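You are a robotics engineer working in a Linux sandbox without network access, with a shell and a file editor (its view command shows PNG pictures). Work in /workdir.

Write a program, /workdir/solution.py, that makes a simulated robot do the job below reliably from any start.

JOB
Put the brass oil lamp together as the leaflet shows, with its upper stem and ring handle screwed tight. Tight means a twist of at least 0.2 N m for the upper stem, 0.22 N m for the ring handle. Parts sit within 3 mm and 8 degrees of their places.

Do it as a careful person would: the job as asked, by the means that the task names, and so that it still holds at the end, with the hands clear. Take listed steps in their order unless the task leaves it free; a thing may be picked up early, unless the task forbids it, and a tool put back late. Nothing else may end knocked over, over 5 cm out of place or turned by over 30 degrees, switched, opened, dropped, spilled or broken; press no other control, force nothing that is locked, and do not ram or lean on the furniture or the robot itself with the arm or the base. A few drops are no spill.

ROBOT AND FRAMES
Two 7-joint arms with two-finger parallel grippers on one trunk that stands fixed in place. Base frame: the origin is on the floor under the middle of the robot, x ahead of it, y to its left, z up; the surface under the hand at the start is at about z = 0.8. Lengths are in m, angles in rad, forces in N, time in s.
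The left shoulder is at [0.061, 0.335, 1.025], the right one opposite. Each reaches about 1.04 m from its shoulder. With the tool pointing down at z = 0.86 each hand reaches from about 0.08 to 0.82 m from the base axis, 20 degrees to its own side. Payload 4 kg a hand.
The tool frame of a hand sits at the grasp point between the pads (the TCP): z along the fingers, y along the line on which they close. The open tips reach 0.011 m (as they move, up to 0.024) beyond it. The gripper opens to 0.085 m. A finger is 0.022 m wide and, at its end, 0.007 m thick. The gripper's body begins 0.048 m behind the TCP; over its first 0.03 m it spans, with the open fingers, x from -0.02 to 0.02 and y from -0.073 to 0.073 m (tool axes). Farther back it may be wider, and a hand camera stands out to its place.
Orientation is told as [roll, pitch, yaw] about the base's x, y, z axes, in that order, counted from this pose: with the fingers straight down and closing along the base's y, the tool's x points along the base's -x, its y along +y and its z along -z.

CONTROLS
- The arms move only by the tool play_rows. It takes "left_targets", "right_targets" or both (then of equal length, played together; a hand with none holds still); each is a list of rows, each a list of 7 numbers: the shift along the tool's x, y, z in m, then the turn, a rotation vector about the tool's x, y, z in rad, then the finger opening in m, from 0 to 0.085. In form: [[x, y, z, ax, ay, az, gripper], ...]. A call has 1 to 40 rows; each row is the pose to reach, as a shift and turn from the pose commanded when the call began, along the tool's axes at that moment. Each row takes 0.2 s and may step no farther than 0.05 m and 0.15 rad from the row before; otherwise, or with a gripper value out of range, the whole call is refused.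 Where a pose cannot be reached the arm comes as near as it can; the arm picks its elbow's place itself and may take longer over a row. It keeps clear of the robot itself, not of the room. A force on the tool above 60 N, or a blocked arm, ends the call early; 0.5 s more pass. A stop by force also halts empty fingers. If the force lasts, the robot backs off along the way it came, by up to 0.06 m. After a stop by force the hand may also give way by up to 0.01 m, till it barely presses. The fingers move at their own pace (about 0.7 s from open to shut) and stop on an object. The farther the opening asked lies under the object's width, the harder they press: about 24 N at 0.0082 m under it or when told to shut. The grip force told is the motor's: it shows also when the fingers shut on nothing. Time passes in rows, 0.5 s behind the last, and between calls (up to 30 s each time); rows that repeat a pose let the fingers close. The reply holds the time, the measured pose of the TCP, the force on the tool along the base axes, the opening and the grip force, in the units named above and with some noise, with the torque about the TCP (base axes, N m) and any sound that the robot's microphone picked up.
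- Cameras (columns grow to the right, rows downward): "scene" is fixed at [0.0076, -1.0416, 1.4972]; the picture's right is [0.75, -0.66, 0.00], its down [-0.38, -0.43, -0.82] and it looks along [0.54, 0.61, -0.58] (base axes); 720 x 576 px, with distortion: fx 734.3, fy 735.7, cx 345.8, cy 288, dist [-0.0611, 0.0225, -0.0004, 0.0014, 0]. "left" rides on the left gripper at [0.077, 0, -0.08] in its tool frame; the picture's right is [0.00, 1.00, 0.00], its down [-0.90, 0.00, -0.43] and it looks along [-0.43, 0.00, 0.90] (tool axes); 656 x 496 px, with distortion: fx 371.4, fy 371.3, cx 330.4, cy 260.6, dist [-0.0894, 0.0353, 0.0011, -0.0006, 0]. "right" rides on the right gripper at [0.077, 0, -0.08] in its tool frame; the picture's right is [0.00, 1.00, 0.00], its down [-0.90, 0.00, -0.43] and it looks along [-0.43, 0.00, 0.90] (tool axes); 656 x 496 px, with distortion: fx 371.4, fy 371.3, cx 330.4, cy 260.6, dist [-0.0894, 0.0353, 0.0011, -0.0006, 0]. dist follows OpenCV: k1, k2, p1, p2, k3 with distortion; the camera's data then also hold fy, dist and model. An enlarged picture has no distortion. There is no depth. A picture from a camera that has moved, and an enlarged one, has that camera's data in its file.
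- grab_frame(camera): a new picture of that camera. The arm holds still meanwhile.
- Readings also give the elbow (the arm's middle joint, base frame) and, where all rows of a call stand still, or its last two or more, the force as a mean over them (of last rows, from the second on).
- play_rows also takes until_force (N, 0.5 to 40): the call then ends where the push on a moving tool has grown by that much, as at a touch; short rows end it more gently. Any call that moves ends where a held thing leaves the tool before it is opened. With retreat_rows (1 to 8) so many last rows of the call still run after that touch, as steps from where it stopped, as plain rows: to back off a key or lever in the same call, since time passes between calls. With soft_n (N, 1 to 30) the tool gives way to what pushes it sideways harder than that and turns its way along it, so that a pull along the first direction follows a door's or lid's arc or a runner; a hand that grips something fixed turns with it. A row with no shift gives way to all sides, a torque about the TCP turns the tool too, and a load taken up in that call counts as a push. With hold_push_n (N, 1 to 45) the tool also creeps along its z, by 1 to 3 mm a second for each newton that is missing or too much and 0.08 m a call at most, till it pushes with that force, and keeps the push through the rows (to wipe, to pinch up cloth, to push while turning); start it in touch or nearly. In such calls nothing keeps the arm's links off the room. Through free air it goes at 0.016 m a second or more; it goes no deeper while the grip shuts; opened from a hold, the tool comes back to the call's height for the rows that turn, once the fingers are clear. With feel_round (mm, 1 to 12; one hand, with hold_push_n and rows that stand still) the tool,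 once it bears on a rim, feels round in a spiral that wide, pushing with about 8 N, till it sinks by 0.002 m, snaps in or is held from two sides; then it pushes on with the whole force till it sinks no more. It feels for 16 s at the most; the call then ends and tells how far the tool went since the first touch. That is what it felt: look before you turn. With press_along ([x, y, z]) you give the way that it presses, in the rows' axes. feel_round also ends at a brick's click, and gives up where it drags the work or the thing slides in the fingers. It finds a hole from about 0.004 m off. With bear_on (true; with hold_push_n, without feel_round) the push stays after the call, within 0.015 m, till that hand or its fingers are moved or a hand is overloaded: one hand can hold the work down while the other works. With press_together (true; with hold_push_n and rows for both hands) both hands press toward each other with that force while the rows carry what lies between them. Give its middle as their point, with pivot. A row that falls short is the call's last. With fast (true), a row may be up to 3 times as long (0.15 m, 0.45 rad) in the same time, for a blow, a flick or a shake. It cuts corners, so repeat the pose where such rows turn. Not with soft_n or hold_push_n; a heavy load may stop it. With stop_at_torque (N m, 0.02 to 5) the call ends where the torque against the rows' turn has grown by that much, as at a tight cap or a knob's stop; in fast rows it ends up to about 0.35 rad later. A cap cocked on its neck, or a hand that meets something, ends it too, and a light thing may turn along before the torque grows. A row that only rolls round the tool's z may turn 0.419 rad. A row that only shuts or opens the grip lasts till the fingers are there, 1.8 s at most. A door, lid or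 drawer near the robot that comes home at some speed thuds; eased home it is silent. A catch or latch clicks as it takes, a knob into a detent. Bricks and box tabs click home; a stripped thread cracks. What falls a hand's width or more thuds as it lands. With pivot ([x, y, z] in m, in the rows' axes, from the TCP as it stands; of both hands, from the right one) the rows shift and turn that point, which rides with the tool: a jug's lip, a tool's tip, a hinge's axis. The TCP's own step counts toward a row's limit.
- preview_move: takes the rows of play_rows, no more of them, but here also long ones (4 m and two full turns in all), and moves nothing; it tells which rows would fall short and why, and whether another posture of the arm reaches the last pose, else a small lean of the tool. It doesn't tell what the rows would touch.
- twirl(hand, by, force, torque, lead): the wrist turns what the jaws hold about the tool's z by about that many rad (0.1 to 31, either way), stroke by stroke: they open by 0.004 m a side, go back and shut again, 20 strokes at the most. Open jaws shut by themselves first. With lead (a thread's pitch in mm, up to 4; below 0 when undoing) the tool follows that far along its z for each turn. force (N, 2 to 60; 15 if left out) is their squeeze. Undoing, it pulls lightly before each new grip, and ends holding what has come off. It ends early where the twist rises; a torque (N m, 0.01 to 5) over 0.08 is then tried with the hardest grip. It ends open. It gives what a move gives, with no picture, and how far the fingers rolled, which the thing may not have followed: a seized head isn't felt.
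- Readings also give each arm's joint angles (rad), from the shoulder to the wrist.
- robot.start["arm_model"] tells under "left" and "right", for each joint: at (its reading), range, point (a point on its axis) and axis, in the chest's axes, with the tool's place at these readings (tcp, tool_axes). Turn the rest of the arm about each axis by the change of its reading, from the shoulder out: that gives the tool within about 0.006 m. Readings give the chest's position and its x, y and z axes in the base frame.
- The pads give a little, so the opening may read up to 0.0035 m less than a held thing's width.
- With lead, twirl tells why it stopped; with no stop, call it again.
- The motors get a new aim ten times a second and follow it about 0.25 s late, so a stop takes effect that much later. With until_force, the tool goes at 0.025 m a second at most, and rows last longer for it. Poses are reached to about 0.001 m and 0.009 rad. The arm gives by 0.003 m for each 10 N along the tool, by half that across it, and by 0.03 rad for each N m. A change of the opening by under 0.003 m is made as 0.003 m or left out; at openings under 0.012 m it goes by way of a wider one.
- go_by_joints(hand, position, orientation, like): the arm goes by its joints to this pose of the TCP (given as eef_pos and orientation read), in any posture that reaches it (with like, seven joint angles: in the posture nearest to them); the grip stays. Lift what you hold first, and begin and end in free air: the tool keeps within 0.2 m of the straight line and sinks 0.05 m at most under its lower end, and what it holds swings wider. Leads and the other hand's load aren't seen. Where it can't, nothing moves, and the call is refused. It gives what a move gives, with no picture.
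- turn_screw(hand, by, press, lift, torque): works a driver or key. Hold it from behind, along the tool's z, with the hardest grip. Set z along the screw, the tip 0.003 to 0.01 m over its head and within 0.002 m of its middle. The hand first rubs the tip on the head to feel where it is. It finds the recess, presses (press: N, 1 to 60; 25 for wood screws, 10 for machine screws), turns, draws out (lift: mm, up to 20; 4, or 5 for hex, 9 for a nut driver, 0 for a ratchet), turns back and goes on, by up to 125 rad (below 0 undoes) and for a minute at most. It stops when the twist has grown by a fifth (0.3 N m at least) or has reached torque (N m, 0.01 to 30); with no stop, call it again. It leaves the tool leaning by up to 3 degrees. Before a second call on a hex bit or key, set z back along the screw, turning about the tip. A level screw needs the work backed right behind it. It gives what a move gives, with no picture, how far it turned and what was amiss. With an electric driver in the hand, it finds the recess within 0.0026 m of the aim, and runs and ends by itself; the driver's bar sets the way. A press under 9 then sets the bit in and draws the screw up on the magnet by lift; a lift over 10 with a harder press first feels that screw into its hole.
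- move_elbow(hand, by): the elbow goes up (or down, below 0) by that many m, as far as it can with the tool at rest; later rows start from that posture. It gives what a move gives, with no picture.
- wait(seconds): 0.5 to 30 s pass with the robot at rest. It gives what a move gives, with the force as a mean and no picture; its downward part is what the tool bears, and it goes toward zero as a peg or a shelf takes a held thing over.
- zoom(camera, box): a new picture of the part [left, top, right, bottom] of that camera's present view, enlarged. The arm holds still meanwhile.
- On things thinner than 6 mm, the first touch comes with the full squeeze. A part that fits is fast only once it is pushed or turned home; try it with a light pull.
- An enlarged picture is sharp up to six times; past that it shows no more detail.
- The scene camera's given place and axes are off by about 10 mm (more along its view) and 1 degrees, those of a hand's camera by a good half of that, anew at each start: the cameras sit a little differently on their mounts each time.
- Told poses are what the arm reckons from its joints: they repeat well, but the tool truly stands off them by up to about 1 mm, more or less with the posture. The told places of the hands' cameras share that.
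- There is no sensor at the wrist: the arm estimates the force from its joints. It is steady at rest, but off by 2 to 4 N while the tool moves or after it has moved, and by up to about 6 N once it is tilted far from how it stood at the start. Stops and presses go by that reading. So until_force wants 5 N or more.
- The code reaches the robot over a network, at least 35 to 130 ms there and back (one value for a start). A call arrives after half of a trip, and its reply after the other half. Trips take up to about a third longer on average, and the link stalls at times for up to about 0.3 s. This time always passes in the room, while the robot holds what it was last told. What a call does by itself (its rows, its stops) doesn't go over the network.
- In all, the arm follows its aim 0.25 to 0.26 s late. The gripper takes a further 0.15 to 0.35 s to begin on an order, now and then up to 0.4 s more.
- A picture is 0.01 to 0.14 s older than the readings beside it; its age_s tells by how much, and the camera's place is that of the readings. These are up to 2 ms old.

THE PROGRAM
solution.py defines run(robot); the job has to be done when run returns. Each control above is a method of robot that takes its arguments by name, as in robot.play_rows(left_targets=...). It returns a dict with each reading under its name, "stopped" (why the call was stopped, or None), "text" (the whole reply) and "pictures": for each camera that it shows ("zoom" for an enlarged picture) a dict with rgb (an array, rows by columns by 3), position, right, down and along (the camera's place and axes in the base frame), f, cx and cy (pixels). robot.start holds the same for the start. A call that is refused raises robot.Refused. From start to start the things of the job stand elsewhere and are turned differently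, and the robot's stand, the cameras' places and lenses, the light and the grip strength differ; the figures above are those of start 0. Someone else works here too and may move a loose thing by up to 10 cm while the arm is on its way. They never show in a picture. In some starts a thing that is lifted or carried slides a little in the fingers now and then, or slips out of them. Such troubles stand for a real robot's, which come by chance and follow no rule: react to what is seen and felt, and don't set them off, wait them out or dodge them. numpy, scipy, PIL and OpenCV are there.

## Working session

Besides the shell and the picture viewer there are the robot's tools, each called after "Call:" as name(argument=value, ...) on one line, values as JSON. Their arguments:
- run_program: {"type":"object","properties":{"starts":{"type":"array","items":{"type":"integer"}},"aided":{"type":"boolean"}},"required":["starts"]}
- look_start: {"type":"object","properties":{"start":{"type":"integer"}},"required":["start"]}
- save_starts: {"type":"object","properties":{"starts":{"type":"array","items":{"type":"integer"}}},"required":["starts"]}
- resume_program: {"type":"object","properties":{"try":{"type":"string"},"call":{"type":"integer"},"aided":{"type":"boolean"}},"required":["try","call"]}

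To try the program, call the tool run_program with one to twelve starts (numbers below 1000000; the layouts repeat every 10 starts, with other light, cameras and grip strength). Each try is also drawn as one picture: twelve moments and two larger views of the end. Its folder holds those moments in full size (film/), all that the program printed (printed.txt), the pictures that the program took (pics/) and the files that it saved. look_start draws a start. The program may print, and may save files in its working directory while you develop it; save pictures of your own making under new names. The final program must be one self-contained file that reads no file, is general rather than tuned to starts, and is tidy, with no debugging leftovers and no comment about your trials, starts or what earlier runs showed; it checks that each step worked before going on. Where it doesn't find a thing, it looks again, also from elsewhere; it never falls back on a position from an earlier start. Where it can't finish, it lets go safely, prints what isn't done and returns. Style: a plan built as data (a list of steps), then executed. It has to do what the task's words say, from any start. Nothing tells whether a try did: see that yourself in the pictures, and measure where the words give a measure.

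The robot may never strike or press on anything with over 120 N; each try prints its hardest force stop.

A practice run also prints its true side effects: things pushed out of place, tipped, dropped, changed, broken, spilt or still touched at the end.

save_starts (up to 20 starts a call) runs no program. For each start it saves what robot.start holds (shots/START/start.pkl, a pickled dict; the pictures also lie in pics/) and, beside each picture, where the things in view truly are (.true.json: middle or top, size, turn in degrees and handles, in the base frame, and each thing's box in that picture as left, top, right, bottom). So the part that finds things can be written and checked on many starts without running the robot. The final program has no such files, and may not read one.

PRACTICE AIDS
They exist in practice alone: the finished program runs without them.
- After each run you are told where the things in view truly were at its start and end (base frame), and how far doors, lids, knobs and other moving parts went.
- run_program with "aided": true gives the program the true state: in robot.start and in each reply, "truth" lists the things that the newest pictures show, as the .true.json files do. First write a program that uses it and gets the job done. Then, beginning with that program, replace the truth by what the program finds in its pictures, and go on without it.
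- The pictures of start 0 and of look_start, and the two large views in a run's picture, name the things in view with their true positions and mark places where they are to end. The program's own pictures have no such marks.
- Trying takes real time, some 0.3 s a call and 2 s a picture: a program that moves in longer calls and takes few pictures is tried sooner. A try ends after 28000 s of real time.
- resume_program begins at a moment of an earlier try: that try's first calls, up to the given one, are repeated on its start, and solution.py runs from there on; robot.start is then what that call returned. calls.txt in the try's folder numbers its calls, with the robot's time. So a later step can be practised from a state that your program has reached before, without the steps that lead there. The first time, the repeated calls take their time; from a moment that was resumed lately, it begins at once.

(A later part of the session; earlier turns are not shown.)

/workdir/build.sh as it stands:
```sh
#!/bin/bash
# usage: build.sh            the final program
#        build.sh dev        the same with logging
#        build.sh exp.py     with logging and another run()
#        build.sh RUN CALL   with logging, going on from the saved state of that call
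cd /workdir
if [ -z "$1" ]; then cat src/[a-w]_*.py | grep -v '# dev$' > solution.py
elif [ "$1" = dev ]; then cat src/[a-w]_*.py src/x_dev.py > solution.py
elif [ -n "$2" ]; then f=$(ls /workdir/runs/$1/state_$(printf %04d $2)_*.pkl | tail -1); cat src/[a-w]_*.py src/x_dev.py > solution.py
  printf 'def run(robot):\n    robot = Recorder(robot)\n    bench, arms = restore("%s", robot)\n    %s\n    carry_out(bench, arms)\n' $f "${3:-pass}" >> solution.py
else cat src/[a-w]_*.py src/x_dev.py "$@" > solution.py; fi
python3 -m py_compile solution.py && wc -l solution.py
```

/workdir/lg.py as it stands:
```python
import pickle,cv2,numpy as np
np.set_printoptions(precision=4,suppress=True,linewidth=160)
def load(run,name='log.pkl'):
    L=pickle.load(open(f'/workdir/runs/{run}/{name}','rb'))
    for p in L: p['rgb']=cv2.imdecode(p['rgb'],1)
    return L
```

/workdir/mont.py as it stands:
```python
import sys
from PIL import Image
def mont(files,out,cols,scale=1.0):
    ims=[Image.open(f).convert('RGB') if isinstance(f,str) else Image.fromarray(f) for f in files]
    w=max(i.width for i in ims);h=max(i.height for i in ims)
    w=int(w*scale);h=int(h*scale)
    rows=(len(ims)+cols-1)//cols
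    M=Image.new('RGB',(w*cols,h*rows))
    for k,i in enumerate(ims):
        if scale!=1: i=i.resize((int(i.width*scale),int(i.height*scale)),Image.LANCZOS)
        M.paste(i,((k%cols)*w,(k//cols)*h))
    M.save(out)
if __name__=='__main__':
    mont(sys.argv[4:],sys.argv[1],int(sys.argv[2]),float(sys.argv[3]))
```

```bash
cd /workdir && cat src/n_*.py
```

```text
# ---------------------------------------------------------------- measuring parts in the hand and on the lamp

SWELL = 0.3 * MM
IN_HAND = (1.5 * MM, 0.4 * MM, 1.5 * MM, 0.015, 0.1, 0.015)
SEATED = (1.5 * MM, 1.5 * MM, 1.5 * MM, 0.04, 0.04, 0.05)
SLIDES = np.array([pose(rot(EY * turn), (x, 0, z)) for x, z, turn in itertools.product((-7 * MM, 0, 7 * MM), (0, 8 * MM), (-0.25, 0, 0.25))])


def standing(thing, shift=2.5 * MM, rise=1 * MM):
    """A guess at a thing that can only have shifted and turned on its spot."""
    return Guess(*thing.body, (shift, shift, rise, 1e-4, 1e-4, 0.1 if thing.kind.turns else 1e-4), swell=SWELL)


def shoves(thing):
    """Poses to which a standing thing may have been turned or pushed."""
    turns = np.arange(0.15, np.pi / thing.kind.turns, 0.15) if thing.kind.turns else np.empty(0)
    return thing.T @ np.r_[spin(np.r_[turns, -turns]), pose(p=8 * MM * np.array([EX, -EX, EY, -EY]))]


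def fit_again(guess, starts, views, others, drifts):
    """The guess, or one fitted from another of these starts that the pictures bear out clearly better."""
    best = guess
    for T in starts if guess.support < 0.5 else ():
        other = replace(guess, T=T)
        fit([other], views, others, (5, 3, 1.5, 0.8), drifts)
        best = other if other.support > max(best.support, guess.support + 0.08) and other.shown.sum() > 0.5 * guess.shown.sum() else best
    return best


def departure(before, thing, after):
    """How far a thing's surface has gone from one pose to another, at the most."""
    points = thing.kind.shape.cloud(6 * MM)
    if not thing.kind.turns:
        after = after @ spin(-heading(inv(before) @ after))
    return np.linalg.norm(apply(after, points) - apply(before, points), axis=1).max()


def sight(bench, arm, host, mouth):
    """Measures with both cameras how the held thing sits in the fingers and where its host stands.

    Gives the larger change, or None if the pictures don't show the thing.
    """
    thing = arm.load
    views = [zoom_on(eye, np.r_[thing.corners, mouth + 0.012 * np.r_[np.eye(3), -np.eye(3)]], 4 * MM) for eye in (arm, arm.other)]
    [keep(v, "sight", kind=thing.kind.name, T=thing.T, tool=arm.T, host=host.kind.name, H=host.T, others=[(t.kind.name, t.T) for t in bench.things if t not in (thing, host)]) for v in views]  # dev
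    others, drifts = [*bench.bodies([thing, host]), *fingers_in(views[0])], (0.0, 1.5 * MM)
    held, lamp = Guess(*thing.body, IN_HAND, arm.T, SWELL), standing(host, 1 * MM, 0.7 * MM)
    fit([held, lamp], views, others, (4, 2.5, 1.5, 0.8, 0.5), drifts)
    if min(held.support, lamp.support) < 0.5:
        note("poor sight", held.borne / held.shown, lamp.borne / lamp.shown)  # dev
        held = fit_again(held, arm.T @ SLIDES @ arm.hold, views, [*others, host.body], drifts)
        lamp = fit_again(lamp, shoves(host), views, [*others, (held.shape, held.T)], drifts)
        fit([held, lamp], views, others, (2.5, 1.5, 0.8, 0.5), drifts)
    D = inv(arm.T) @ held.T @ inv(thing.T) @ arm.T  # dev
    note("sight", thing.kind.name, held.borne / held.shown, D[:3, 3] / MM, rotvec(D[:3, :3]) / DEG, "lamp", lamp.borne / lamp.shown, (lamp.shown / MM).round(), (lamp.T - host.T)[:3, 3] / MM, heading(lamp.T @ inv(host.T)) / DEG)  # dev
    if not held.clear:
        return None
    stands = lamp.T if lamp.clear else host.T
    change = max(departure(thing.T, thing, held.T), departure(host.T, host, stands))
    arm.hold, thing.T = inv(arm.T) @ held.T, held.T
    bench.move(host, stands)
    return change


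def astray(bench, arms, things, views):
    """Measures the lamp in these views; gives the things that they don't show in their seats, with how much they show of each."""
    hosts, hands = [thing.host for thing in things], [arm.body for arm in arms.values()]
    shown = [thing for thing in dict.fromkeys([*bench.done.values(), *things]) if thing in things or (thing and thing in hosts)]
    bearers = [thing for thing in shown if thing in hosts or thing.kind in (FOOT, FONT, BAR)]

    def fitted():
        guesses = {thing: standing(thing) if thing in bearers else Guess(*thing.body, SEATED, swell=SWELL) for thing in shown}
        fit(list(guesses.values()), views, bench.bodies(shown) + hands, (4, 2.5, 1.5, 0.8), 1.5 * MM)
        return guesses

    guesses = fitted()
    for thing in bearers:
        guess = fit_again(guesses[thing], shoves(thing), views, bench.bodies([thing]) + hands, 1.5 * MM)
        if guess.clear and departure(thing.T, thing, guess.T) > 3 * MM:
            note("shoved", thing.kind.name, (guess.T - thing.T)[:3, 3] / MM, heading(guess.T @ inv(thing.T)) / DEG)  # dev
            bench.move(thing, guess.T)
            guesses = fitted()
    [keep(v, "check", others=[(t.kind.name, t.T) for t in bench.things], fitted=[(t.kind.name, g.T) for t, g in guesses.items()]) for v in views]  # dev
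    doubtful = {}
    for thing, guess in guesses.items():
        off = apply(guess.T, thing.kind.shape.middle) - thing.middle
        note("check", thing.kind.name, guess.borne / guess.shown, (guess.shown / MM).round(), off / MM, rotvec(guess.T[:3, :3] @ thing.T[:3, :3].T) / DEG)  # dev
        if guess.clear and thing in bearers:
            bench.move(thing, guess.T)
        if thing in things and not (guess.clear and (thing in bearers or np.linalg.norm(off[:2]) < 4 * MM) and abs(off[2]) < 2.8 * MM):
            doubtful[thing] = guess.shown.max()
    return doubtful


def check_seats(bench, arms, needed):
    """Checks that these parts sit on the lamp, and so do the loosely held ones in sight; looks closer where in doubt."""
    things = [thing for thing in bench.things if thing in needed or (thing.host and thing.kind in (WICK, BAR, SHADE))]
    views = [zoom_on(arm, np.concatenate([thing.corners for thing in things]), 15 * MM) for arm in arms.values()]
    sites = {thing: Site(thing.middle, thing.kind.shape.radius + 0.025, [thing.kind])
             for thing, shown in astray(bench, arms, things, views).items() if thing in needed or shown > 45 * MM}
    examine(bench, arms, list(sites.values()))
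    for thing, site in sites.items():
        thing.lost = not site.views or bool(astray(bench, arms, [thing], site.views))
    lost = [thing.kind.name for thing in sites if thing.lost]
    if lost:
        raise Trouble(f"not in its seat: {', '.join(lost)}")


# ---------------------------------------------------------------- taking and putting down

def creep(arm, goal, pace, force):
    """Goes straight to a pose by so much a row; tells whether a touch stopped it."""
    return arm.line(goal, pace, until_force=force)


def withdraw(arm):
    """Draws a hand straight out of a tight place: upward with its load, or else open and the way it came."""
    stance, arm.stance = arm.stance, None
    if stance and arm.load:
        arm.line(shifted(arm.T, (stance.above - arm.T)[2, 3] * UP), 0.008)
    elif stance:
        arm.fingers(stance.opening)
        arm.line(shifted(arm.T, (stance.back - stance.tool)[:3, 3]), 0.012)


def reach_round(bench, arm, thing, stance, eyes, rise):
    """Brings the open fingers round a thing, after a last look at it."""
    make_way(bench, arm.other)
    arm.fingers(stance.opening)
    travel(bench, arm, stance.q_back)
    arm.line(stance.back)
    guess, views = standing(thing, rise=rise), [zoom_on(eye, thing.corners) for eye in eyes]
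    [keep(v, "close", kind=thing.kind.name, T=thing.T) for v in views]  # dev
    guess.slack = (*guess.slack[:5], 0.1 if thing.kind.turns or thing.T[2, 2] < 0.99 else 1e-4)
    fit([guess], views, bench.bodies([thing]) + fingers_in(views[0]), (4, 2.5, 1.5, 0.8), (0.0, 1.5 * MM)[:len(views)])
    change, moved = guess.T @ inv(thing.T), departure(thing.T, thing, guess.T)
    note("pick", thing.kind.name, arm.hand, guess.borne / guess.shown, (guess.shown / MM).round(), (apply(change, thing.middle) - thing.middle) / MM, heading(change) / DEG)  # dev
    if guess.clear:
        thing.T = guess.T
    elif thing.host:
        check_seats(bench, {eye.hand: eye for eye in eyes}, [thing])
    else:
        thing.lost = True
    if not guess.clear or moved > 6 * MM:
        raise Trouble(f"the {thing.kind.name} is not where it was")
    arm.line(change @ stance.back)
    arm.stance = stance
    if creep(arm, change @ stance.tool, 5 * MM, 12):
        thing.lost = not thing.host
        raise Trouble(f"the fingers met something on the way to the {thing.kind.name}")


def pick(bench, transfer, thing):
    arm, stance = transfer.arm, transfer.pick
    bench.tried.append((thing.kind, arm.hand, transfer.hold[:3, 2]))
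    reach_round(bench, arm, thing, stance, [arm], 0.2 * MM)
    arm.fingers(0)
    note("gripped", arm.gap / MM, transfer.width / MM, arm.read("finger_force"))  # dev
    if abs(arm.gap - transfer.width) > 4.5 * MM:
        thing.lost = True
        raise Trouble(f"the fingers missed the {thing.kind.name}")
    arm.load, arm.hold = thing, inv(stance.tool) @ stance.part
    arm.origin = arm.T @ arm.hold
    withdraw(arm)


def let_go(arm):
    arm.load = None
    withdraw(arm)


def carry(bench, arm, stance):
    make_way(bench, arm.other)
    travel(bench, arm, stance.q_above)
    arm.line(stance.above)


def set_down(bench, arm, stance):
    """Carries the held thing to a place on the table, lowers it till it rests there and lets go."""
    carry(bench, arm, stance)
    arm.stance = stance
    creep(arm, shifted(stance.part @ inv(arm.hold), -1 * MM * UP), 2 * MM, 7)
    arm.load.T = stance.part
    let_go(arm)


def stance_with_load(bench, arm, goal):
    """The best way to put down at a goal what an arm holds, as it holds it; or None."""
    return Stances(bench, arm, arm.load, goal, inv(arm.hold)[None], [arm.gap]).best(0)


# ---------------------------------------------------------------- sliding a part into its seat

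def poor_sight(tools):
    """A cost for tool poses whose camera looks upward, or along the line on which the other hand's camera looks."""
    along = tools[..., :3, :3] @ unit(-CAMERA[:3, 3])
    return ramp(np.abs(along[..., 1]), 0.65, 0.9) + 0.6 * ramp(along[..., 2], -0.1, 0.3)


def showing_pose(bench, arm, mouth):
    """The nearest free pose beside the present one at which the held thing does not hide mouth from the hand's camera."""
    own = np.r_[apply(arm.hold, arm.load.kind.shape.cloud(3 * MM)), finger_shape(round(arm.gap / MM)).cloud(3 * MM)]
    ways = spin(np.arange(12) * np.pi / 6)[:, :3, 0]
    space = Space(bench, arm)
    for T in shifted(arm.T, np.concatenate([[np.zeros(3)], *(ways * r for r in np.arange(0.01, 0.09, 0.006))])):
        local = apply(inv(T), mouth) - CAMERA[:3, 3]
        if angle_between(own - CAMERA[:3, 3], local).min() * np.linalg.norm(local) > 11 * MM:
            path = arm.chain.follow(arm.q, between(arm.T, T, 0.015))
            if path is not None and space.room(path).min() > 5 * MM:
                return T
    return arm.T


def feel_for_mouth(arm):
    """Has a part that bears on the rim of its seat feel round for the way in; tells whether it sank."""
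    height = arm.T[2, 3]
    arm.play(np.zeros((2, 6)), hold_push_n=5, feel_round=3, press_along=(-arm.T[2, :3]).tolist())
    note("felt", (arm.T[2, 3] - height) / MM)  # dev
    return arm.T[2, 3] < height - 2 * MM


def slide_in(arm, stance, tool, depth, short):
    """Lowers the held part by depth towards the tool pose at which it is seated, stopping short of it; tells whether it went in."""
    arm.line(shifted(tool, (depth + 10 * MM) * UP), 0.01)
    arm.stance = stance
    arm.line(shifted(tool, (depth + 4 * MM) * UP), 2 * MM)
    note("over", (arm.T - tool)[:3, 3] / MM - (0, 0, depth / MM + 4))  # dev
    touched = creep(arm, shifted(tool, max(depth - 8 * MM, short) * UP), 1 * MM, 6)
    note("entry", touched, (arm.T - tool)[:3, 3] / MM - (0, 0, depth / MM))  # dev
    if touched and arm.load.kind is SHADE:
        keep(arm.other.zoom(arm.load.T[:3, 3], 0.03), "watch")  # dev
        touched = not feel_for_mouth(arm)
        tool = shifted(tool, (arm.T - tool)[:3, 3] * (1, 1, 0))
    if not touched and (arm.T - tool)[2, 3] > short + 1 * MM:
        touched = creep(arm, shifted(tool, short * UP), 3 * MM if depth > 20 * MM else 1 * MM, 10)
        note("slide", touched, (arm.T - tool)[:3, 3] / MM)  # dev
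    keep(arm.other.zoom(arm.load.middle, 0.04), "watch")  # dev
    return not touched or (arm.T - tool)[2, 3] < min(short + 4 * MM, depth - 4 * MM)


# ---------------------------------------------------------------- screwing

LEAD, MOST_TWIST = 1.6 * MM, 0.42


class Winder:
    """A hand that stands over a threaded part with its open fingers round it."""

    def __init__(self, arm):
        self.arm, self.axis = arm, arm.T[:3, 3]

    def stroke(self, by, step, limit):
        """Grips, rolls clockwise and opens again; gives the twist that the fingers held and whether it stopped them."""
        arm = self.arm
        if arm.roll_left < min(by + 0.4, np.pi - 0.3):
            arm.roll(-np.pi, 0.4)
            arm.line(shifted(arm.T, (self.axis - arm.T[:3, 3]) * (1, 1, 0)))
        arm.fingers(0)
        start = arm.T
        stopped = arm.roll(min(by, arm.roll_left - 0.4), step, LEAD, stop_at_torque=limit)
        if by > 3 and not stopped:
            self.axis = (start + arm.T)[:3, 3] / 2
        moment = arm.read("moment")[2]
        arm.fingers(arm.stance.opening)
        note("wring", by, stopped, "twist", moment - arm.read("moment")[2], self.axis / MM, arm.roll_left)  # dev
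        twist = moment - arm.read("moment")[2]
        spy(arm)  # dev
        return twist, stopped

    def tighten(self, needed):
        """Gives short firm turns till the twist is well over what is needed; gives the greatest twist measured."""
        best = 0.0
        for _ in range(10):
            best = max(best, self.stroke(0.07, 0.035, MOST_TWIST)[0])
            if best > 1.5 * needed or best < 0.08:
                break
        return best

    def wind_home(self, needed):
        """Turns the part by half turns till it is tight; tells whether it got so."""
        for _ in range(20):
            twist, stopped = self.stroke(np.pi, 0.2, needed + 0.03)
            if (stopped or twist > 0.13) and self.tighten(needed) > 1.15 * needed:
                return True
        return False
```

```bash
cd /workdir && cat src/p_*.py; cat lg.sh; cat dev.py
```

```text
# ---------------------------------------------------------------- the steps

YAWS = spin(np.arange(24) * np.pi / 12)
BAR_LEAD = 4 * DEG  # tightening the ring handle draws the bar round by about this much


def best_transfer(bench, arms, thing, goal):
    best = None
    for arm in sorted(arms.values(), key=lambda arm: -SIDE[arm.hand] * thing.middle[1]):
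        best = plan_transfer(bench, arm, thing, goal, best.cost - 0.3 if best else np.inf) or best
    note("plan", thing.kind.name, describe(best))  # dev
    return best


def table_goals(bench, thing):
    """Free places on the table for a thing, the upright poses there preferred."""
    for spot in free_spots(bench, thing, 3):
        poses = resting_poses(bench, thing.kind, spot)
        yield Goal(poses, 0.03, lambda tools, lean=angle_between(poses[:, :3, 2], UP): 2 * lean)


def put_away(bench, arm):
    """Puts down what an arm holds: where it came from or at a free place."""
    for goal in itertools.chain([Goal(arm.origin[None], 0.035)], table_goals(bench, arm.load)):
        stance = stance_with_load(bench, arm, goal)
        if stance:
            return set_down(bench, arm, stance)
    raise Trouble(f"there is no place to put down the {arm.load.kind.name}")


def set_aside(bench, arms, thing):
    """Moves a thing to a free place, as upright as one grip can get it."""
    transfer = next(filter(None, (best_transfer(bench, arms, thing, goal) for goal in table_goals(bench, thing))), None)
    if not transfer:
        raise Trouble(f"there is no way to take the {thing.kind.name}")
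    pick(bench, transfer, thing)
    set_down(bench, transfer.arm, transfer.place)


def take(bench, arms, thing, goal):
    """Gets a thing into a hand that can put it at a goal, by way of the table if need be; gives that arm and its stance."""
    for arm in (arm for arm in arms.values() if arm.load):
        stance = arm.load is thing and stance_with_load(bench, arm, goal)
        if stance:
            return arm, stance
        put_away(bench, arm)
    for _ in range(3):
        transfer = best_transfer(bench, arms, thing, goal)
        if transfer:
            pick(bench, transfer, thing)
            return transfer.arm, transfer.place
        set_aside(bench, arms, thing)
    raise Trouble(f"there is no way to bring the {thing.kind.name} to its place")


def stand(bench, arms, step):
    """Stands the foot where a hand can come straight down on the finished lamp."""
    foot = bench.part(FOOT)
    bench.spot = lamp_spot(bench, arms)
    note("spot", bench.spot / MM, foot.T[:3, 3] / MM, bench.edge)  # dev
    for arm in arms.values():
        choose_rest(bench, arm, bench.spot)
    for thing in bench.things:
        if thing is not foot and reach_of(thing, bench.spot) < FOOT_ROOM:
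            set_aside(bench, arms, thing)
    arm, stance = take(bench, arms, foot, Goal(shifted(YAWS, bench.spot), 0.035))
    set_down(bench, arm, stance)
    foot.T = pose(p=foot.T[:3, 3])
    check_seats(bench, arms, [foot])
    return foot


def seats(bench, step):
    """The poses in which a step's part may end."""
    host = bench.part(step.host)
    turns = look_alikes(SHADE) if step.kind is SHADE else YAWS
    if step.kind is BAR:
        turns = spin(heading(bench.part(FONT).T) + BAR_LEAD - heading(host.T)) @ look_alikes(FONT)
    return host.T @ shifted(turns, np.array(step.seat) * MM)


def nearest_seat(bench, step, T):
    poses = seats(bench, step)
    return poses[np.argmax((poses[:, :3, :3] * T[:3, :3]).sum((1, 2)))]


def insert(bench, arm, stance, step):
    """Takes aim with the part that is held over its seat and slides it in; where it meets the rim, it aims a little aside."""
    thing, depth, misses = arm.load, step.depth * MM, 0
    for _ in range(8):
        mouth = nearest_seat(bench, step, stance.part)[:3, 3] + depth * UP
        arm.line(showing_pose(bench, arm, mouth))
        change = sight(bench, arm, bench.part(step.host), mouth)
        if change is None:
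            break
        if departure(stance.part, thing, stance.tool @ arm.hold) > 5 * MM:
            raise Trouble(f"the {thing.kind.name} has slid in the fingers")
        if change < 2.5 * MM:
            aside = 0.8 * MM * np.sqrt(misses) * rot(2.4 * misses * UP) @ EX
            if slide_in(arm, stance, shifted(nearest_seat(bench, step, stance.part), aside) @ inv(arm.hold), depth, step.short * MM):
                return
            withdraw(arm)
            misses += 1
    put_away(bench, arm)
    raise Trouble(f"the {thing.kind.name} could not be brought into its seat")


def mount(bench, arms, step):
    """Slides a part over its rod or into its socket and lets it settle."""
    held = [arm.load for arm in arms.values()]
    thing = min((thing for thing in bench.loose if thing.kind is step.kind), key=lambda thing: (thing not in held, -thing.middle[2]))
    arm, stance = take(bench, arms, thing, Goal(seats(bench, step), (step.depth + 14) * MM, poor_sight))
    carry(bench, arm, stance)
    with contextlib.suppress(Slip):
        insert(bench, arm, stance, step)
    thing.T, thing.host, thing.lost = nearest_seat(bench, step, stance.part), bench.part(step.host), False
    let_go(arm)
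    bench.done[step] = thing
    check_seats(bench, arms, [thing])
    return thing


def screw(bench, arms, step):
    """Screws a part that stands on its thread tight, with the hand coming straight down on it."""
    thing = bench.part(step.kind)
    hold, goal = pose(TOOL_DOWN, step.grip_height * MM * UP), Goal(thing.T @ look_alikes(thing.kind), 0.0)
    options = [(Stances(bench, arm, thing, goal, hold[None], [step.grip_width * MM]).best(0), arm) for arm in arms.values()]
    stance, arm = min((option for option in options if option[0]), key=lambda option: option[0].cost, default=(None, None))
    if not stance:
        raise Trouble(f"no hand can come down on the {thing.kind.name}")
    note("screw", arm.hand, stance.cost, stance.q_back)  # dev
    reach_round(bench, arm, thing, stance, [arm, arm.other], 2 * MM)
    winder, start = Winder(arm), arm.T
    tight = winder.wind_home(step.twist)
    for _ in range(step.bedding * tight):
        winder.stroke(0.5, 0.0125, MOST_TWIST)
    turned = spin(heading(arm.T @ inv(start)) if thing.kind.turns else 0.0)
    thing.T = shifted(pose(thing.T[:3, :3]) @ turned, apply(thing.host.T, np.array(step.seat) * MM))
    withdraw(arm)
    if not tight:
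        raise Trouble(f"the {thing.kind.name} does not get tight")
    check_seats(bench, arms, [thing])
    return thing


def finish(bench, arms, step):
    """Takes the hands away and checks the parts that nothing holds down."""
    for arm in arms.values():
        get_ready(bench, arm)
    check_seats(bench, arms, [thing for thing in bench.things if thing.kind in (WICK, BAR, RING, SHADE)])


@dataclass(eq=False)
class Step:
    """One thing to do. Lengths are in mm.

    seat: where the part ends in its host's frame; depth: how far it slides to get there; short: how high over it the fingers open.
    grip_width, grip_height: what the fingers turn round, and the TCP's height over the part's underside.
    twist: how tight, in N m; bedding: how many slow strokes follow, so that a later screw cannot turn this one on.
    """
    action: callable
    kind: Kind = None
    host: Kind = None
    seat: tuple = None
    depth: float = 0.0
    short: float = 2.0
    grip_width: float = 0.0
    grip_height: float = 0.0
    twist: float = 0.0
    bedding: int = 0

    def __str__(self):
        return self.action.__name__ + (f" the {self.kind.name}" if self.kind else "")


PLAN = [
    Step(stand, FOOT),
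    Step(mount, BALUSTER, FOOT, (0, 0, 28), 144),
    Step(mount, PAN, FOOT, (0, 0, 66), 106),
    Step(mount, BEAD, FOOT, (0, 0, 82), 90),
    Step(mount, FONT, FOOT, (0, 0, 100), 72),
    *[Step(mount, WICK, FONT, (x, y, 27.6), 12.4) for x, y in ((58, 0), (0, 58), (-58, 0), (0, -58))],
    Step(mount, LID, FOOT, (0, 0, 140), 32),
    Step(mount, STEM, FOOT, (0, 0, 165), 7, short=-1),
    Step(screw, STEM, seat=(0, 0, 160), grip_width=26, grip_height=34, twist=0.2, bedding=4),
    Step(mount, BAR, STEM, (0, 0, 40), 36),
    Step(mount, COLLAR, STEM, (0, 0, 54.2), 21.8),
    Step(mount, RING, STEM, (0, 0, 71.5), 4.5, short=-2.5),
    Step(screw, RING, seat=(0, 0, 66.2), grip_width=36, grip_height=50, twist=0.22),
    *[Step(mount, SHADE, BAR, (x, 0, 3.2), 12.8) for x in (58, -58)],
    Step(finish),
]
#!/bin/bash
# lg.sh RUN [pattern to drop]: the notes of a run
grep -E '^#|TEXT|^R' /workdir/runs/$1/log.txt | grep -v "rated\|check wick\|brassiness${2:+\|$2}" | sed 's/ cpu[0-9]*//; s/  */ /g' | cut -c1-${W:-190}
"""dev helpers: loads src modules into one namespace"""
import glob,os,sys,pickle,time,json
sys.path.insert(0,'/workdir')
for _f in sorted(glob.glob('/workdir/src/[a-x]_*.py')):
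    exec(compile(open(_f).read(),_f,'exec'),globals())
def keep(v,*a,**k): return v
VERBOSE=True
def note(*w):
    if VERBOSE: print(*map(_fmt,w))
from mont import mont
from lg import load
def overlay(v,bodies,others=(),crop=None,up=1,gamma=0.75,flip=False,col=None):
    im=(255*(v.rgb/255.)**gamma).astype(np.uint8)
    if up!=1: im=cv2.resize(im,None,fx=up,fy=up,interpolation=cv2.INTER_CUBIC)
    allp=[]
    for i,(s,T) in enumerate(bodies):
        at,n,l,o=visible_edges(v,s,T,[*others,*[b for j,b in enumerate(bodies) if j!=i],*fingers_in(v)],most=3000)
        uv=(v.project(at)[0]+.5)*up-.5; allp.append(uv)
        for p,k,nn in zip(uv,o,n):
            t=np.array([nn[1],-nn[0]])*1.5
            cv2.line(im,tuple(((p-t)*16).astype(int).tolist()),tuple(((p+t)*16).astype(int).tolist()),col or ((255,0,255) if k else (0,255,255)),1,cv2.LINE_AA,4)
    if crop is not None and len(np.concatenate(allp)):
        P=np.concatenate(allp);a=np.maximum(P.min(0)-crop,0).astype(int);b=(P.max(0)+crop).astype(int);im=im[a[1]:b[1],a[0]:b[0]]
    return np.ascontiguousarray(im[::-1,::-1] if flip else im)
def views(run,name='views.pkl'):
    out=[];f=open(f'/workdir/runs/{run}/{name}','rb')
    while True:
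        try: tag,d,more=pickle.load(f)
        except EOFError: return out
        v=View.__new__(View);v.__dict__.update(d);v.rgb=cv2.imdecode(d['rgb'],1);v._layers=None;v.tag=tag;v.more=more;out.append(v)
KIND={k.name:k for k in KINDS}
def truth(start):
    d={}
    for c in ('scene','left','right'):
        for t in json.load(open(f'/workdir/shots/{start%10}/pics/000_{c}.true.json'))['things']: d[(t['name'],tuple(t['centre']))]=t
    return [t for t in d.values() if t['name'] in KIND]
def truth_thing(t):
    k=KIND[t['name']];R=rot(UP*t['yaw']*DEG)
    return Thing(k,pose(R,np.array(t['centre'])-R@k.shape.middle))
def state(run,name):
    f=sorted(glob.glob(f'/workdir/runs/{run}/state_*_{name}.pkl'))[0]
    return restore(f,None)
def survey_views(run):
    b,arms=state(run,'survey')[:2]
    for a in arms.values(): a.gain=np.ones(3,np.float32)
    V=[arms[v.hand].correct(v) for v in views(run) if v.tag=='survey']
    for a in arms.values(): balance(a,V[::2],b.table)
    return b,arms,[arms[v.hand].correct(v) for v in V]
SURVEYS=['011_start10','011_start11','011_start12','011_start13','010_start4','010_start5','011_start16','011_start17','012_start18','012_start19']
def start_of(run): return int(run.split('start')[1])
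CLOSE=['013_start2%d'%i for i in range(5)]+['014_start2%d'%i for i in range(5,10)]
```

```bash
cd /workdir && ./build.sh dev && free -m && df -h /workdir | tail -1
```

```text
2484 solution.py
               total        used        free      shared  buff/cache   available
Mem:            3984         308        3763          13          73        3676
Swap:              0           0           0
/dev/vda        252G  5.9G   76G   8% /
```

Call:
run_program(starts=[40,41,42,43,45])

```text
start 40: the program ran to its end; ended at 1342 s after 778 calls; force stops 0; side effects: velon ring is still touched; picture: runs/031_start40/film.png
truly, at the start (base frame, m): lamp foot middle [0.65, -0.06, 0.886], turned -90.0 degrees; baluster middle [0.509, 0.169, 0.833], turned -5.0 degrees; drip pan middle [0.675, 0.24, 0.822], turned -90.0 degrees; brass bead middle [0.478, 0.046, 0.814], turned -65.0 degrees; oil font middle [0.66, 0.11, 0.834], turned -45.0 degrees; wick holder middle [0.52, 0.27, 0.822], turned -90.0 degrees; wick holder middle [0.52, 0.22, 0.822], turned -90.0 degrees; wick holder middle [0.57, 0.27, 0.822], turned -90.0 degrees; wick holder middle [0.57, 0.22, 0.822], turned -90.0 degrees; font lid middle [0.535, -0.095, 0.81], turned -61.0 degrees; shade bar middle [0.53, -0.261, 0.822], turned 30.0 degrees; fluted collar middle [0.646, -0.362, 0.82], turned 92.0 degrees; lamp shade middle [0.7, -0.22, 0.85], turned 0.0 degrees; lamp shade middle [0.7, -0.295, 0.85], turned 0.0 degrees; upper stem middle [0.709, -0.389, 0.826], turned 56.0 degrees; ring handle middle [0.565, -0.351, 0.822], turned -12.0 degrees
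truly, at the end (base frame, m): lamp foot middle [0.555, -0.089, 0.886], turned -90.0 degrees; baluster middle [0.556, -0.09, 0.847], turned -54.0 degrees; drip pan middle [0.556, -0.089, 0.874], turned -108.0 degrees; brass bead middle [0.556, -0.089, 0.891], turned 6.0 degrees; oil font middle [0.555, -0.089, 0.92], turned -38.0 degrees; wick holder middle [0.52, -0.134, 0.946], turned -98.0 degrees; wick holder middle [0.59, -0.043, 0.946], turned -108.0 degrees; wick holder middle [0.509, -0.054, 0.946], turned -83.0 degrees; wick holder middle [0.6, -0.124, 0.946], turned -93.0 degrees; font lid middle [0.555, -0.089, 0.95], turned -31.0 degrees; shade bar middle [0.555, -0.089, 1.008], turned 56.0 degrees; fluted collar middle [0.555, -0.089, 1.02], turned -180.0 degrees; lamp shade middle [0.7, -0.22, 0.85], turned 0.0 degrees; upper stem middle [0.555, -0.089, 0.998], turned -111.0 degrees; ring handle middle [0.586, -0.325, 0.84], turned -135.0 degrees; oil lamp upper board middle [0.615, -0.285, 0.813], turned -90.0 degrees
Setback (mount the baluster): the baluster slipped out of the fingers
solution.py:1881: RuntimeWarning: invalid value encountered in divide
  note("check", thing.kind.name, guess.borne / guess.shown, (guess.shown / MM).round(), off / MM, rotvec(guess.T[:3, :3] @ thing.T[:3, :3].T) / DEG)  # dev
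Setback (mount the upper stem): the upper stem has slid in the fingers
Setback (mount the ring handle): there is no way to bring the ring handle to its place
Setback (mount the ring handle): there is no way to bring the ring handle to its place
Setback (mount the ring handle): the left arm fell short
Setback (mount the ring handle): the left arm fell short
Setback (mount the ring handle): the left arm fell short
Setback (mount the ring handle): the left arm fell short
Setback (mount the ring handle): the left arm fell short
Gave up: the left arm fell short. Not done: mount the ring handle; screw the ring handle; mount the lamp shade; mount the lamp shade; finish.

start 41: the program ran to its end; ended at 2611 s after 1293 calls; force stops 0; side effects: none; picture: runs/031_start41/film.png
truly, at the start (base frame, m): lamp foot middle [0.7, -0.01, 0.886], turned -90.0 degrees; baluster middle [0.585, 0.2, 0.833], turned -90.0 degrees; drip pan middle [0.68, 0.355, 0.821], turned -96.0 degrees; brass bead middle [0.562, 0.123, 0.823], turned -165.0 degrees; oil font middle [0.71, 0.16, 0.834], turned -45.0 degrees; wick holder middle [0.57, 0.32, 0.822], turned -90.0 degrees; wick holder middle [0.57, 0.27, 0.822], turned -90.0 degrees; wick holder middle [0.556, 0.382, 0.808], turned 177.0 degrees; wick holder middle [0.62, 0.27, 0.822], turned -90.0 degrees; font lid middle [0.605, -0.135, 0.824], turned 150.0 degrees; shade bar middle [0.666, -0.207, 0.822], turned -93.0 degrees; fluted collar middle [0.659, -0.338, 0.82], turned -157.0 degrees; lamp shade middle [0.752, -0.181, 0.85], turned -3.0 degrees; lamp shade middle [0.748, -0.256, 0.85], turned -3.0 degrees; upper stem middle [0.567, -0.24, 0.826], turned 90.0 degrees; ring handle middle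 [0.711, -0.265, 0.822], turned -39.0 degrees
truly, at the end (base frame, m): lamp foot middle [0.598, -0.03, 0.886], turned -89.0 degrees; baluster middle [0.599, -0.029, 0.847], turned 120.0 degrees; drip pan middle [0.598, -0.029, 0.874], turned 126.0 degrees; brass bead middle [0.598, -0.03, 0.891], turned -112.0 degrees; oil font middle [0.598, -0.03, 0.92], turned -101.0 degrees; wick holder middle [0.655, -0.04, 0.946], turned -40.0 degrees; wick holder middle [0.555, -0.1, 0.808], turned 83.0 degrees; wick holder middle [0.58, 0.056, 0.808], turned -145.0 degrees; wick holder middle [0.587, -0.046, 0.877], turned 54.0 degrees; font lid middle [0.598, -0.03, 0.95], turned 8.0 degrees; shade bar middle [0.666, -0.207, 0.822], turned -93.0 degrees; fluted collar middle [0.659, -0.338, 0.82], turned -157.0 degrees; lamp shade middle [0.752, -0.181, 0.85], turned -3.0 degrees; lamp shade middle [0.748, -0.256, 0.85], turned -3.0 degrees; upper stem middle [0.598, -0.03, 0.998], turned -85.0 degrees; ring handle middle [0.711, -0.265, 0.822], turned -39.0 degrees
solution.py:1881: RuntimeWarning: invalid value encountered in divide
  note("check", thing.kind.name, guess.borne / guess.shown, (guess.shown / MM).round(), off / MM, rotvec(guess.T[:3, :3] @ thing.T[:3, :3].T) / DEG)  # dev
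Setback (screw the upper stem): not in its seat: wick holder, wick holder, wick holder
Setback (mount the wick holder): there is no way to take the wick holder
Setback (mount the wick holder): there is no way to take the wick holder
Setback (mount the wick holder): there is no way to take the wick holder
Setback (mount the wick holder): there is no way to take the wick holder
Setback (mount the wick holder): there is no way to take the wick holder
Setback (mount the wick holder): there is no way to take the wick holder
Setback (mount the wick holder): there is no way to take the wick holder
Gave up: there is no way to take the wick holder. Not done: mount the wick holder; mount the wick holder; mount the wick holder; screw the upper stem; mount the shade bar; mount the fluted collar; mount the ring handle; screw the ring handle; mount the lamp shade; mount the lamp shade; finish.

start 42: the program ran to its end; ended at 276 s after 158 calls; force stops 0; side effects: none; picture: runs/031_start42/film.png
truly, at the start (base frame, m): lamp foot middle [0.712, -0.027, 0.886], turned -88.0 degrees; baluster middle [0.546, 0.218, 0.833], turned -37.0 degrees; drip pan middle [0.724, 0.28, 0.822], turned -91.0 degrees; brass bead middle [0.541, 0.101, 0.823], turned -112.0 degrees; oil font middle [0.708, 0.15, 0.834], turned -46.0 degrees; wick holder middle [0.547, 0.374, 0.808], turned -177.0 degrees; wick holder middle [0.569, 0.261, 0.822], turned -91.0 degrees; wick holder middle [0.619, 0.311, 0.822], turned -91.0 degrees; wick holder middle [0.619, 0.261, 0.822], turned -91.0 degrees; font lid middle [0.643, -0.223, 0.824], turned 75.0 degrees; shade bar middle [0.605, -0.043, 0.808], turned 65.0 degrees; fluted collar middle [0.705, -0.304, 0.82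], turned -6.0 degrees; lamp shade middle [0.75, -0.17, 0.85], turned 0.0 degrees; lamp shade middle [0.75, -0.245, 0.85], turned 0.0 degrees; upper stem middle [0.836, -0.203, 0.812], turned -169.0 degrees; ring handle middle [0.692, -0.16, 0.822], turned -4.0 degrees
truly, at the end (base frame, m): lamp foot middle [0.712, -0.027, 0.886], turned -88.0 degrees; baluster middle [0.546, 0.218, 0.833], turned -37.0 degrees; drip pan middle [0.724, 0.28, 0.822], turned -91.0 degrees; brass bead middle [0.541, 0.101, 0.823], turned -112.0 degrees; oil font middle [0.708, 0.15, 0.834], turned -46.0 degrees; wick holder middle [0.547, 0.374, 0.808], turned -177.0 degrees; wick holder middle [0.569, 0.261, 0.822], turned -91.0 degrees; wick holder middle [0.619, 0.311, 0.822], turned -91.0 degrees; wick holder middle [0.619, 0.261, 0.822], turned -91.0 degrees; font lid middle [0.643, -0.223, 0.824], turned 75.0 degrees; shade bar middle [0.605, -0.043, 0.808], turned 65.0 degrees; fluted collar middle [0.705, -0.304, 0.82], turned -6.0 degrees; lamp shade middle [0.75, -0.17, 0.85], turned 0.0 degrees; lamp shade middle [0.75, -0.245, 0.85], turned 0.0 degrees; upper stem middle [0.836, -0.203, 0.812], turned -169.0 degrees; ring handle middle [0.692, -0.16, 0.822], turned -4.0 degrees
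Setback (stand the lamp foot): there is no way to take the shade bar
Setback (stand the lamp foot): there is no way to take the shade bar
Setback (stand the lamp foot): there is no way to take the shade bar
Setback (stand the lamp foot): there is no way to take the shade bar
Setback (stand the lamp foot): there is no way to take the shade bar
Setback (stand the lamp foot): there is no way to take the shade bar
Setback (stand the lamp foot): there is no way to take the shade bar
Gave up: there is no way to take the shade bar. Not done: stand the lamp foot; mount the baluster; mount the drip pan; mount the brass bead; mount the oil font; mount the wick holder; mount the wick holder; mount the wick holder; mount the wick holder; mount the font lid; mount the upper stem; screw the upper stem; mount the shade bar; mount the fluted collar; mount the ring handle; screw the ring handle; mount the lamp shade; mount the lamp shade; finish.

start 43: the program ran to its end; ended at 1152 s after 767 calls; force stops 0; side effects: none; picture: runs/031_start43/film.png
truly, at the start (base frame, m): lamp foot middle [0.674, -0.021, 0.886], turned -91.0 degrees; baluster middle [0.516, 0.234, 0.833], turned -18.0 degrees; drip pan middle [0.669, 0.339, 0.822], turned 178.0 degrees; brass bead middle [0.535, 0.135, 0.823], turned -90.0 degrees; oil font middle [0.666, 0.174, 0.834], turned 91.0 degrees; wick holder middle [0.52, 0.32, 0.822], turned -90.0 degrees; wick holder middle [0.539, 0.081, 0.818], turned -64.0 degrees; wick holder middle [0.55, 0.359, 0.818], turned 25.0 degrees; wick holder middle [0.482, 0.176, 0.818], turned 76.0 degrees; font lid middle [0.525, -0.146, 0.824], turned -67.0 degrees; shade bar middle [0.615, -0.2, 0.822], turned -90.0 degrees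; fluted collar middle [0.621, -0.394, 0.806], turned 36.0 degrees; lamp shade middle [0.7, -0.17, 0.85], turned 0.0 degrees; lamp shade middle [0.7, -0.245, 0.85], turned 0.0 degrees; upper stem middle [0.736, -0.348, 0.828], turned -33.0 degrees; ring handle middle [0.559, -0.344, 0.821], turned 13.0 degrees
truly, at the end (base frame, m): lamp foot middle [0.595, -0.038, 0.886], turned -92.0 degrees; baluster middle [0.596, -0.037, 0.847], turned -176.0 degrees; drip pan middle [0.596, -0.037, 0.874], turned 49.0 degrees; brass bead middle [0.596, -0.038, 0.891], turned -44.0 degrees; oil font middle [0.596, -0.038, 0.92], turned 69.0 degrees; wick holder middle [0.541, -0.017, 0.946], turned -112.0 degrees; wick holder middle [0.574, -0.092, 0.946], turned -12.0 degrees; wick holder middle [0.616, 0.016, 0.946], turned -112.0 degrees; wick holder middle [0.649, -0.059, 0.946], turned 39.0 degrees; font lid middle [0.596, -0.038, 0.95], turned -45.0 degrees; shade bar middle [0.595, -0.038, 1.008], turned 73.0 degrees; lamp shade middle [0.7, -0.17, 0.85], turned 0.0 degrees; lamp shade middle [0.7, -0.245, 0.85], turned 0.0 degrees; upper stem middle [0.595, -0.038, 0.998], turned -160.0 degrees; ring handle middle [0.559, -0.344, 0.821], turned 13.0 degrees; oil lamp upper board middle [0.615, -0.235, 0.813], turned -90.0 degrees
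solution.py:1881: RuntimeWarning: invalid value encountered in divide
  note("check", thing.kind.name, guess.borne / guess.shown, (guess.shown / MM).round(), off / MM, rotvec(guess.T[:3, :3] @ thing.T[:3, :3].T) / DEG)  # dev
Setback (screw the upper stem): the upper stem does not get tight
Setback (mount the fluted collar): there is no way to take the fluted collar
Setback (mount the fluted collar): there is no way to take the fluted collar
Setback (mount the fluted collar): there is no way to take the fluted collar
Setback (mount the fluted collar): there is no way to take the fluted collar
Setback (mount the fluted collar): there is no way to take the fluted collar
Setback (mount the fluted collar): there is no way to take the fluted collar
Setback (mount the fluted collar): there is no way to take the fluted collar
Gave up: there is no way to take the fluted collar. Not done: mount the fluted collar; mount the ring handle; screw the ring handle; mount the lamp shade; mount the lamp shade; finish.

start 45: the program ran to its end; ended at 1552 s after 1046 calls; force stops 0; side effects: none; picture: runs/031_start45/film.png
truly, at the start (base frame, m): lamp foot middle [0.645, 0.08, 0.886], turned -89.0 degrees; baluster middle [0.497, 0.307, 0.833], turned -112.0 degrees; drip pan middle [0.675, 0.39, 0.822], turned -90.0 degrees; brass bead middle [0.493, 0.247, 0.823], turned 118.0 degrees; oil font middle [0.66, 0.26, 0.834], turned -45.0 degrees; wick holder middle [0.52, 0.42, 0.822], turned -90.0 degrees; wick holder middle [0.52, 0.37, 0.822], turned -90.0 degrees; wick holder middle [0.503, 0.46, 0.818], turned -167.0 degrees; wick holder middle [0.57, 0.37, 0.822], turned -90.0 degrees; font lid middle [0.652, -0.049, 0.824], turned -100.0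 degrees; shade bar middle [0.6, -0.169, 0.822], turned 81.0 degrees; fluted collar middle [0.562, -0.04, 0.82], turned -2.0 degrees; lamp shade middle [0.7, -0.07, 0.85], turned 0.0 degrees; lamp shade middle [0.7, -0.145, 0.85], turned 0.0 degrees; upper stem middle [0.501, -0.211, 0.826], turned -66.0 degrees; ring handle middle [0.545, -0.21, 0.842], turned -90.0 degrees
truly, at the end (base frame, m): lamp foot middle [0.61, 0.106, 0.886], turned -91.0 degrees; baluster middle [0.609, 0.106, 0.847], turned -117.0 degrees; drip pan middle [0.61, 0.106, 0.874], turned -126.0 degrees; brass bead middle [0.61, 0.106, 0.891], turned 131.0 degrees; oil font middle [0.61, 0.106, 0.92], turned -29.0 degrees; wick holder middle [0.661, 0.078, 0.946], turned -119.0 degrees; wick holder middle [0.583, 0.056, 0.946], turned -134.0 degrees; wick holder middle [0.638, 0.157, 0.946], turned -147.0 degrees; wick holder middle [0.56, 0.134, 0.946], turned -103.0 degrees; font lid middle [0.61, 0.106, 0.95], turned -118.0 degrees; shade bar middle [0.61, 0.106, 1.008], turned 64.0 degrees; fluted collar middle [0.61, 0.105, 1.02], turned -16.0 degrees; lamp shade middle [0.635, 0.159, 1.039], turned 66.0 degrees; lamp shade middle [0.585, 0.054, 1.039], turned -116.0 degrees; upper stem middle [0.61, 0.106, 0.998], turned 171.0 degrees; ring handle middle [0.61, 0.106, 1.053], turned -131.0 degrees
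solution.py:1881: RuntimeWarning: invalid value encountered in divide
  note("check", thing.kind.name, guess.borne / guess.shown, (guess.shown / MM).round(), off / MM, rotvec(guess.T[:3, :3] @ thing.T[:3, :3].T) / DEG)  # dev
solution.py:1849: RuntimeWarning: invalid value encountered in divide
  note("sight", thing.kind.name, held.borne / held.shown, D[:3, 3] / MM, rotvec(D[:3, :3]) / DEG, "lamp", lamp.borne / lamp.shown, (lamp.shown / MM).round(), (lamp.T - host.T)[:3, 3] / MM, heading(lamp.T @ inv(host.T)) / DEG)  # dev
Setback (screw the upper stem): the upper stem does not get tight
solution.py:1844: RuntimeWarning: invalid value encountered in divide
  note("poor sight", held.borne / held.shown, lamp.borne / lamp.shown)  # dev
The lamp is together.
```

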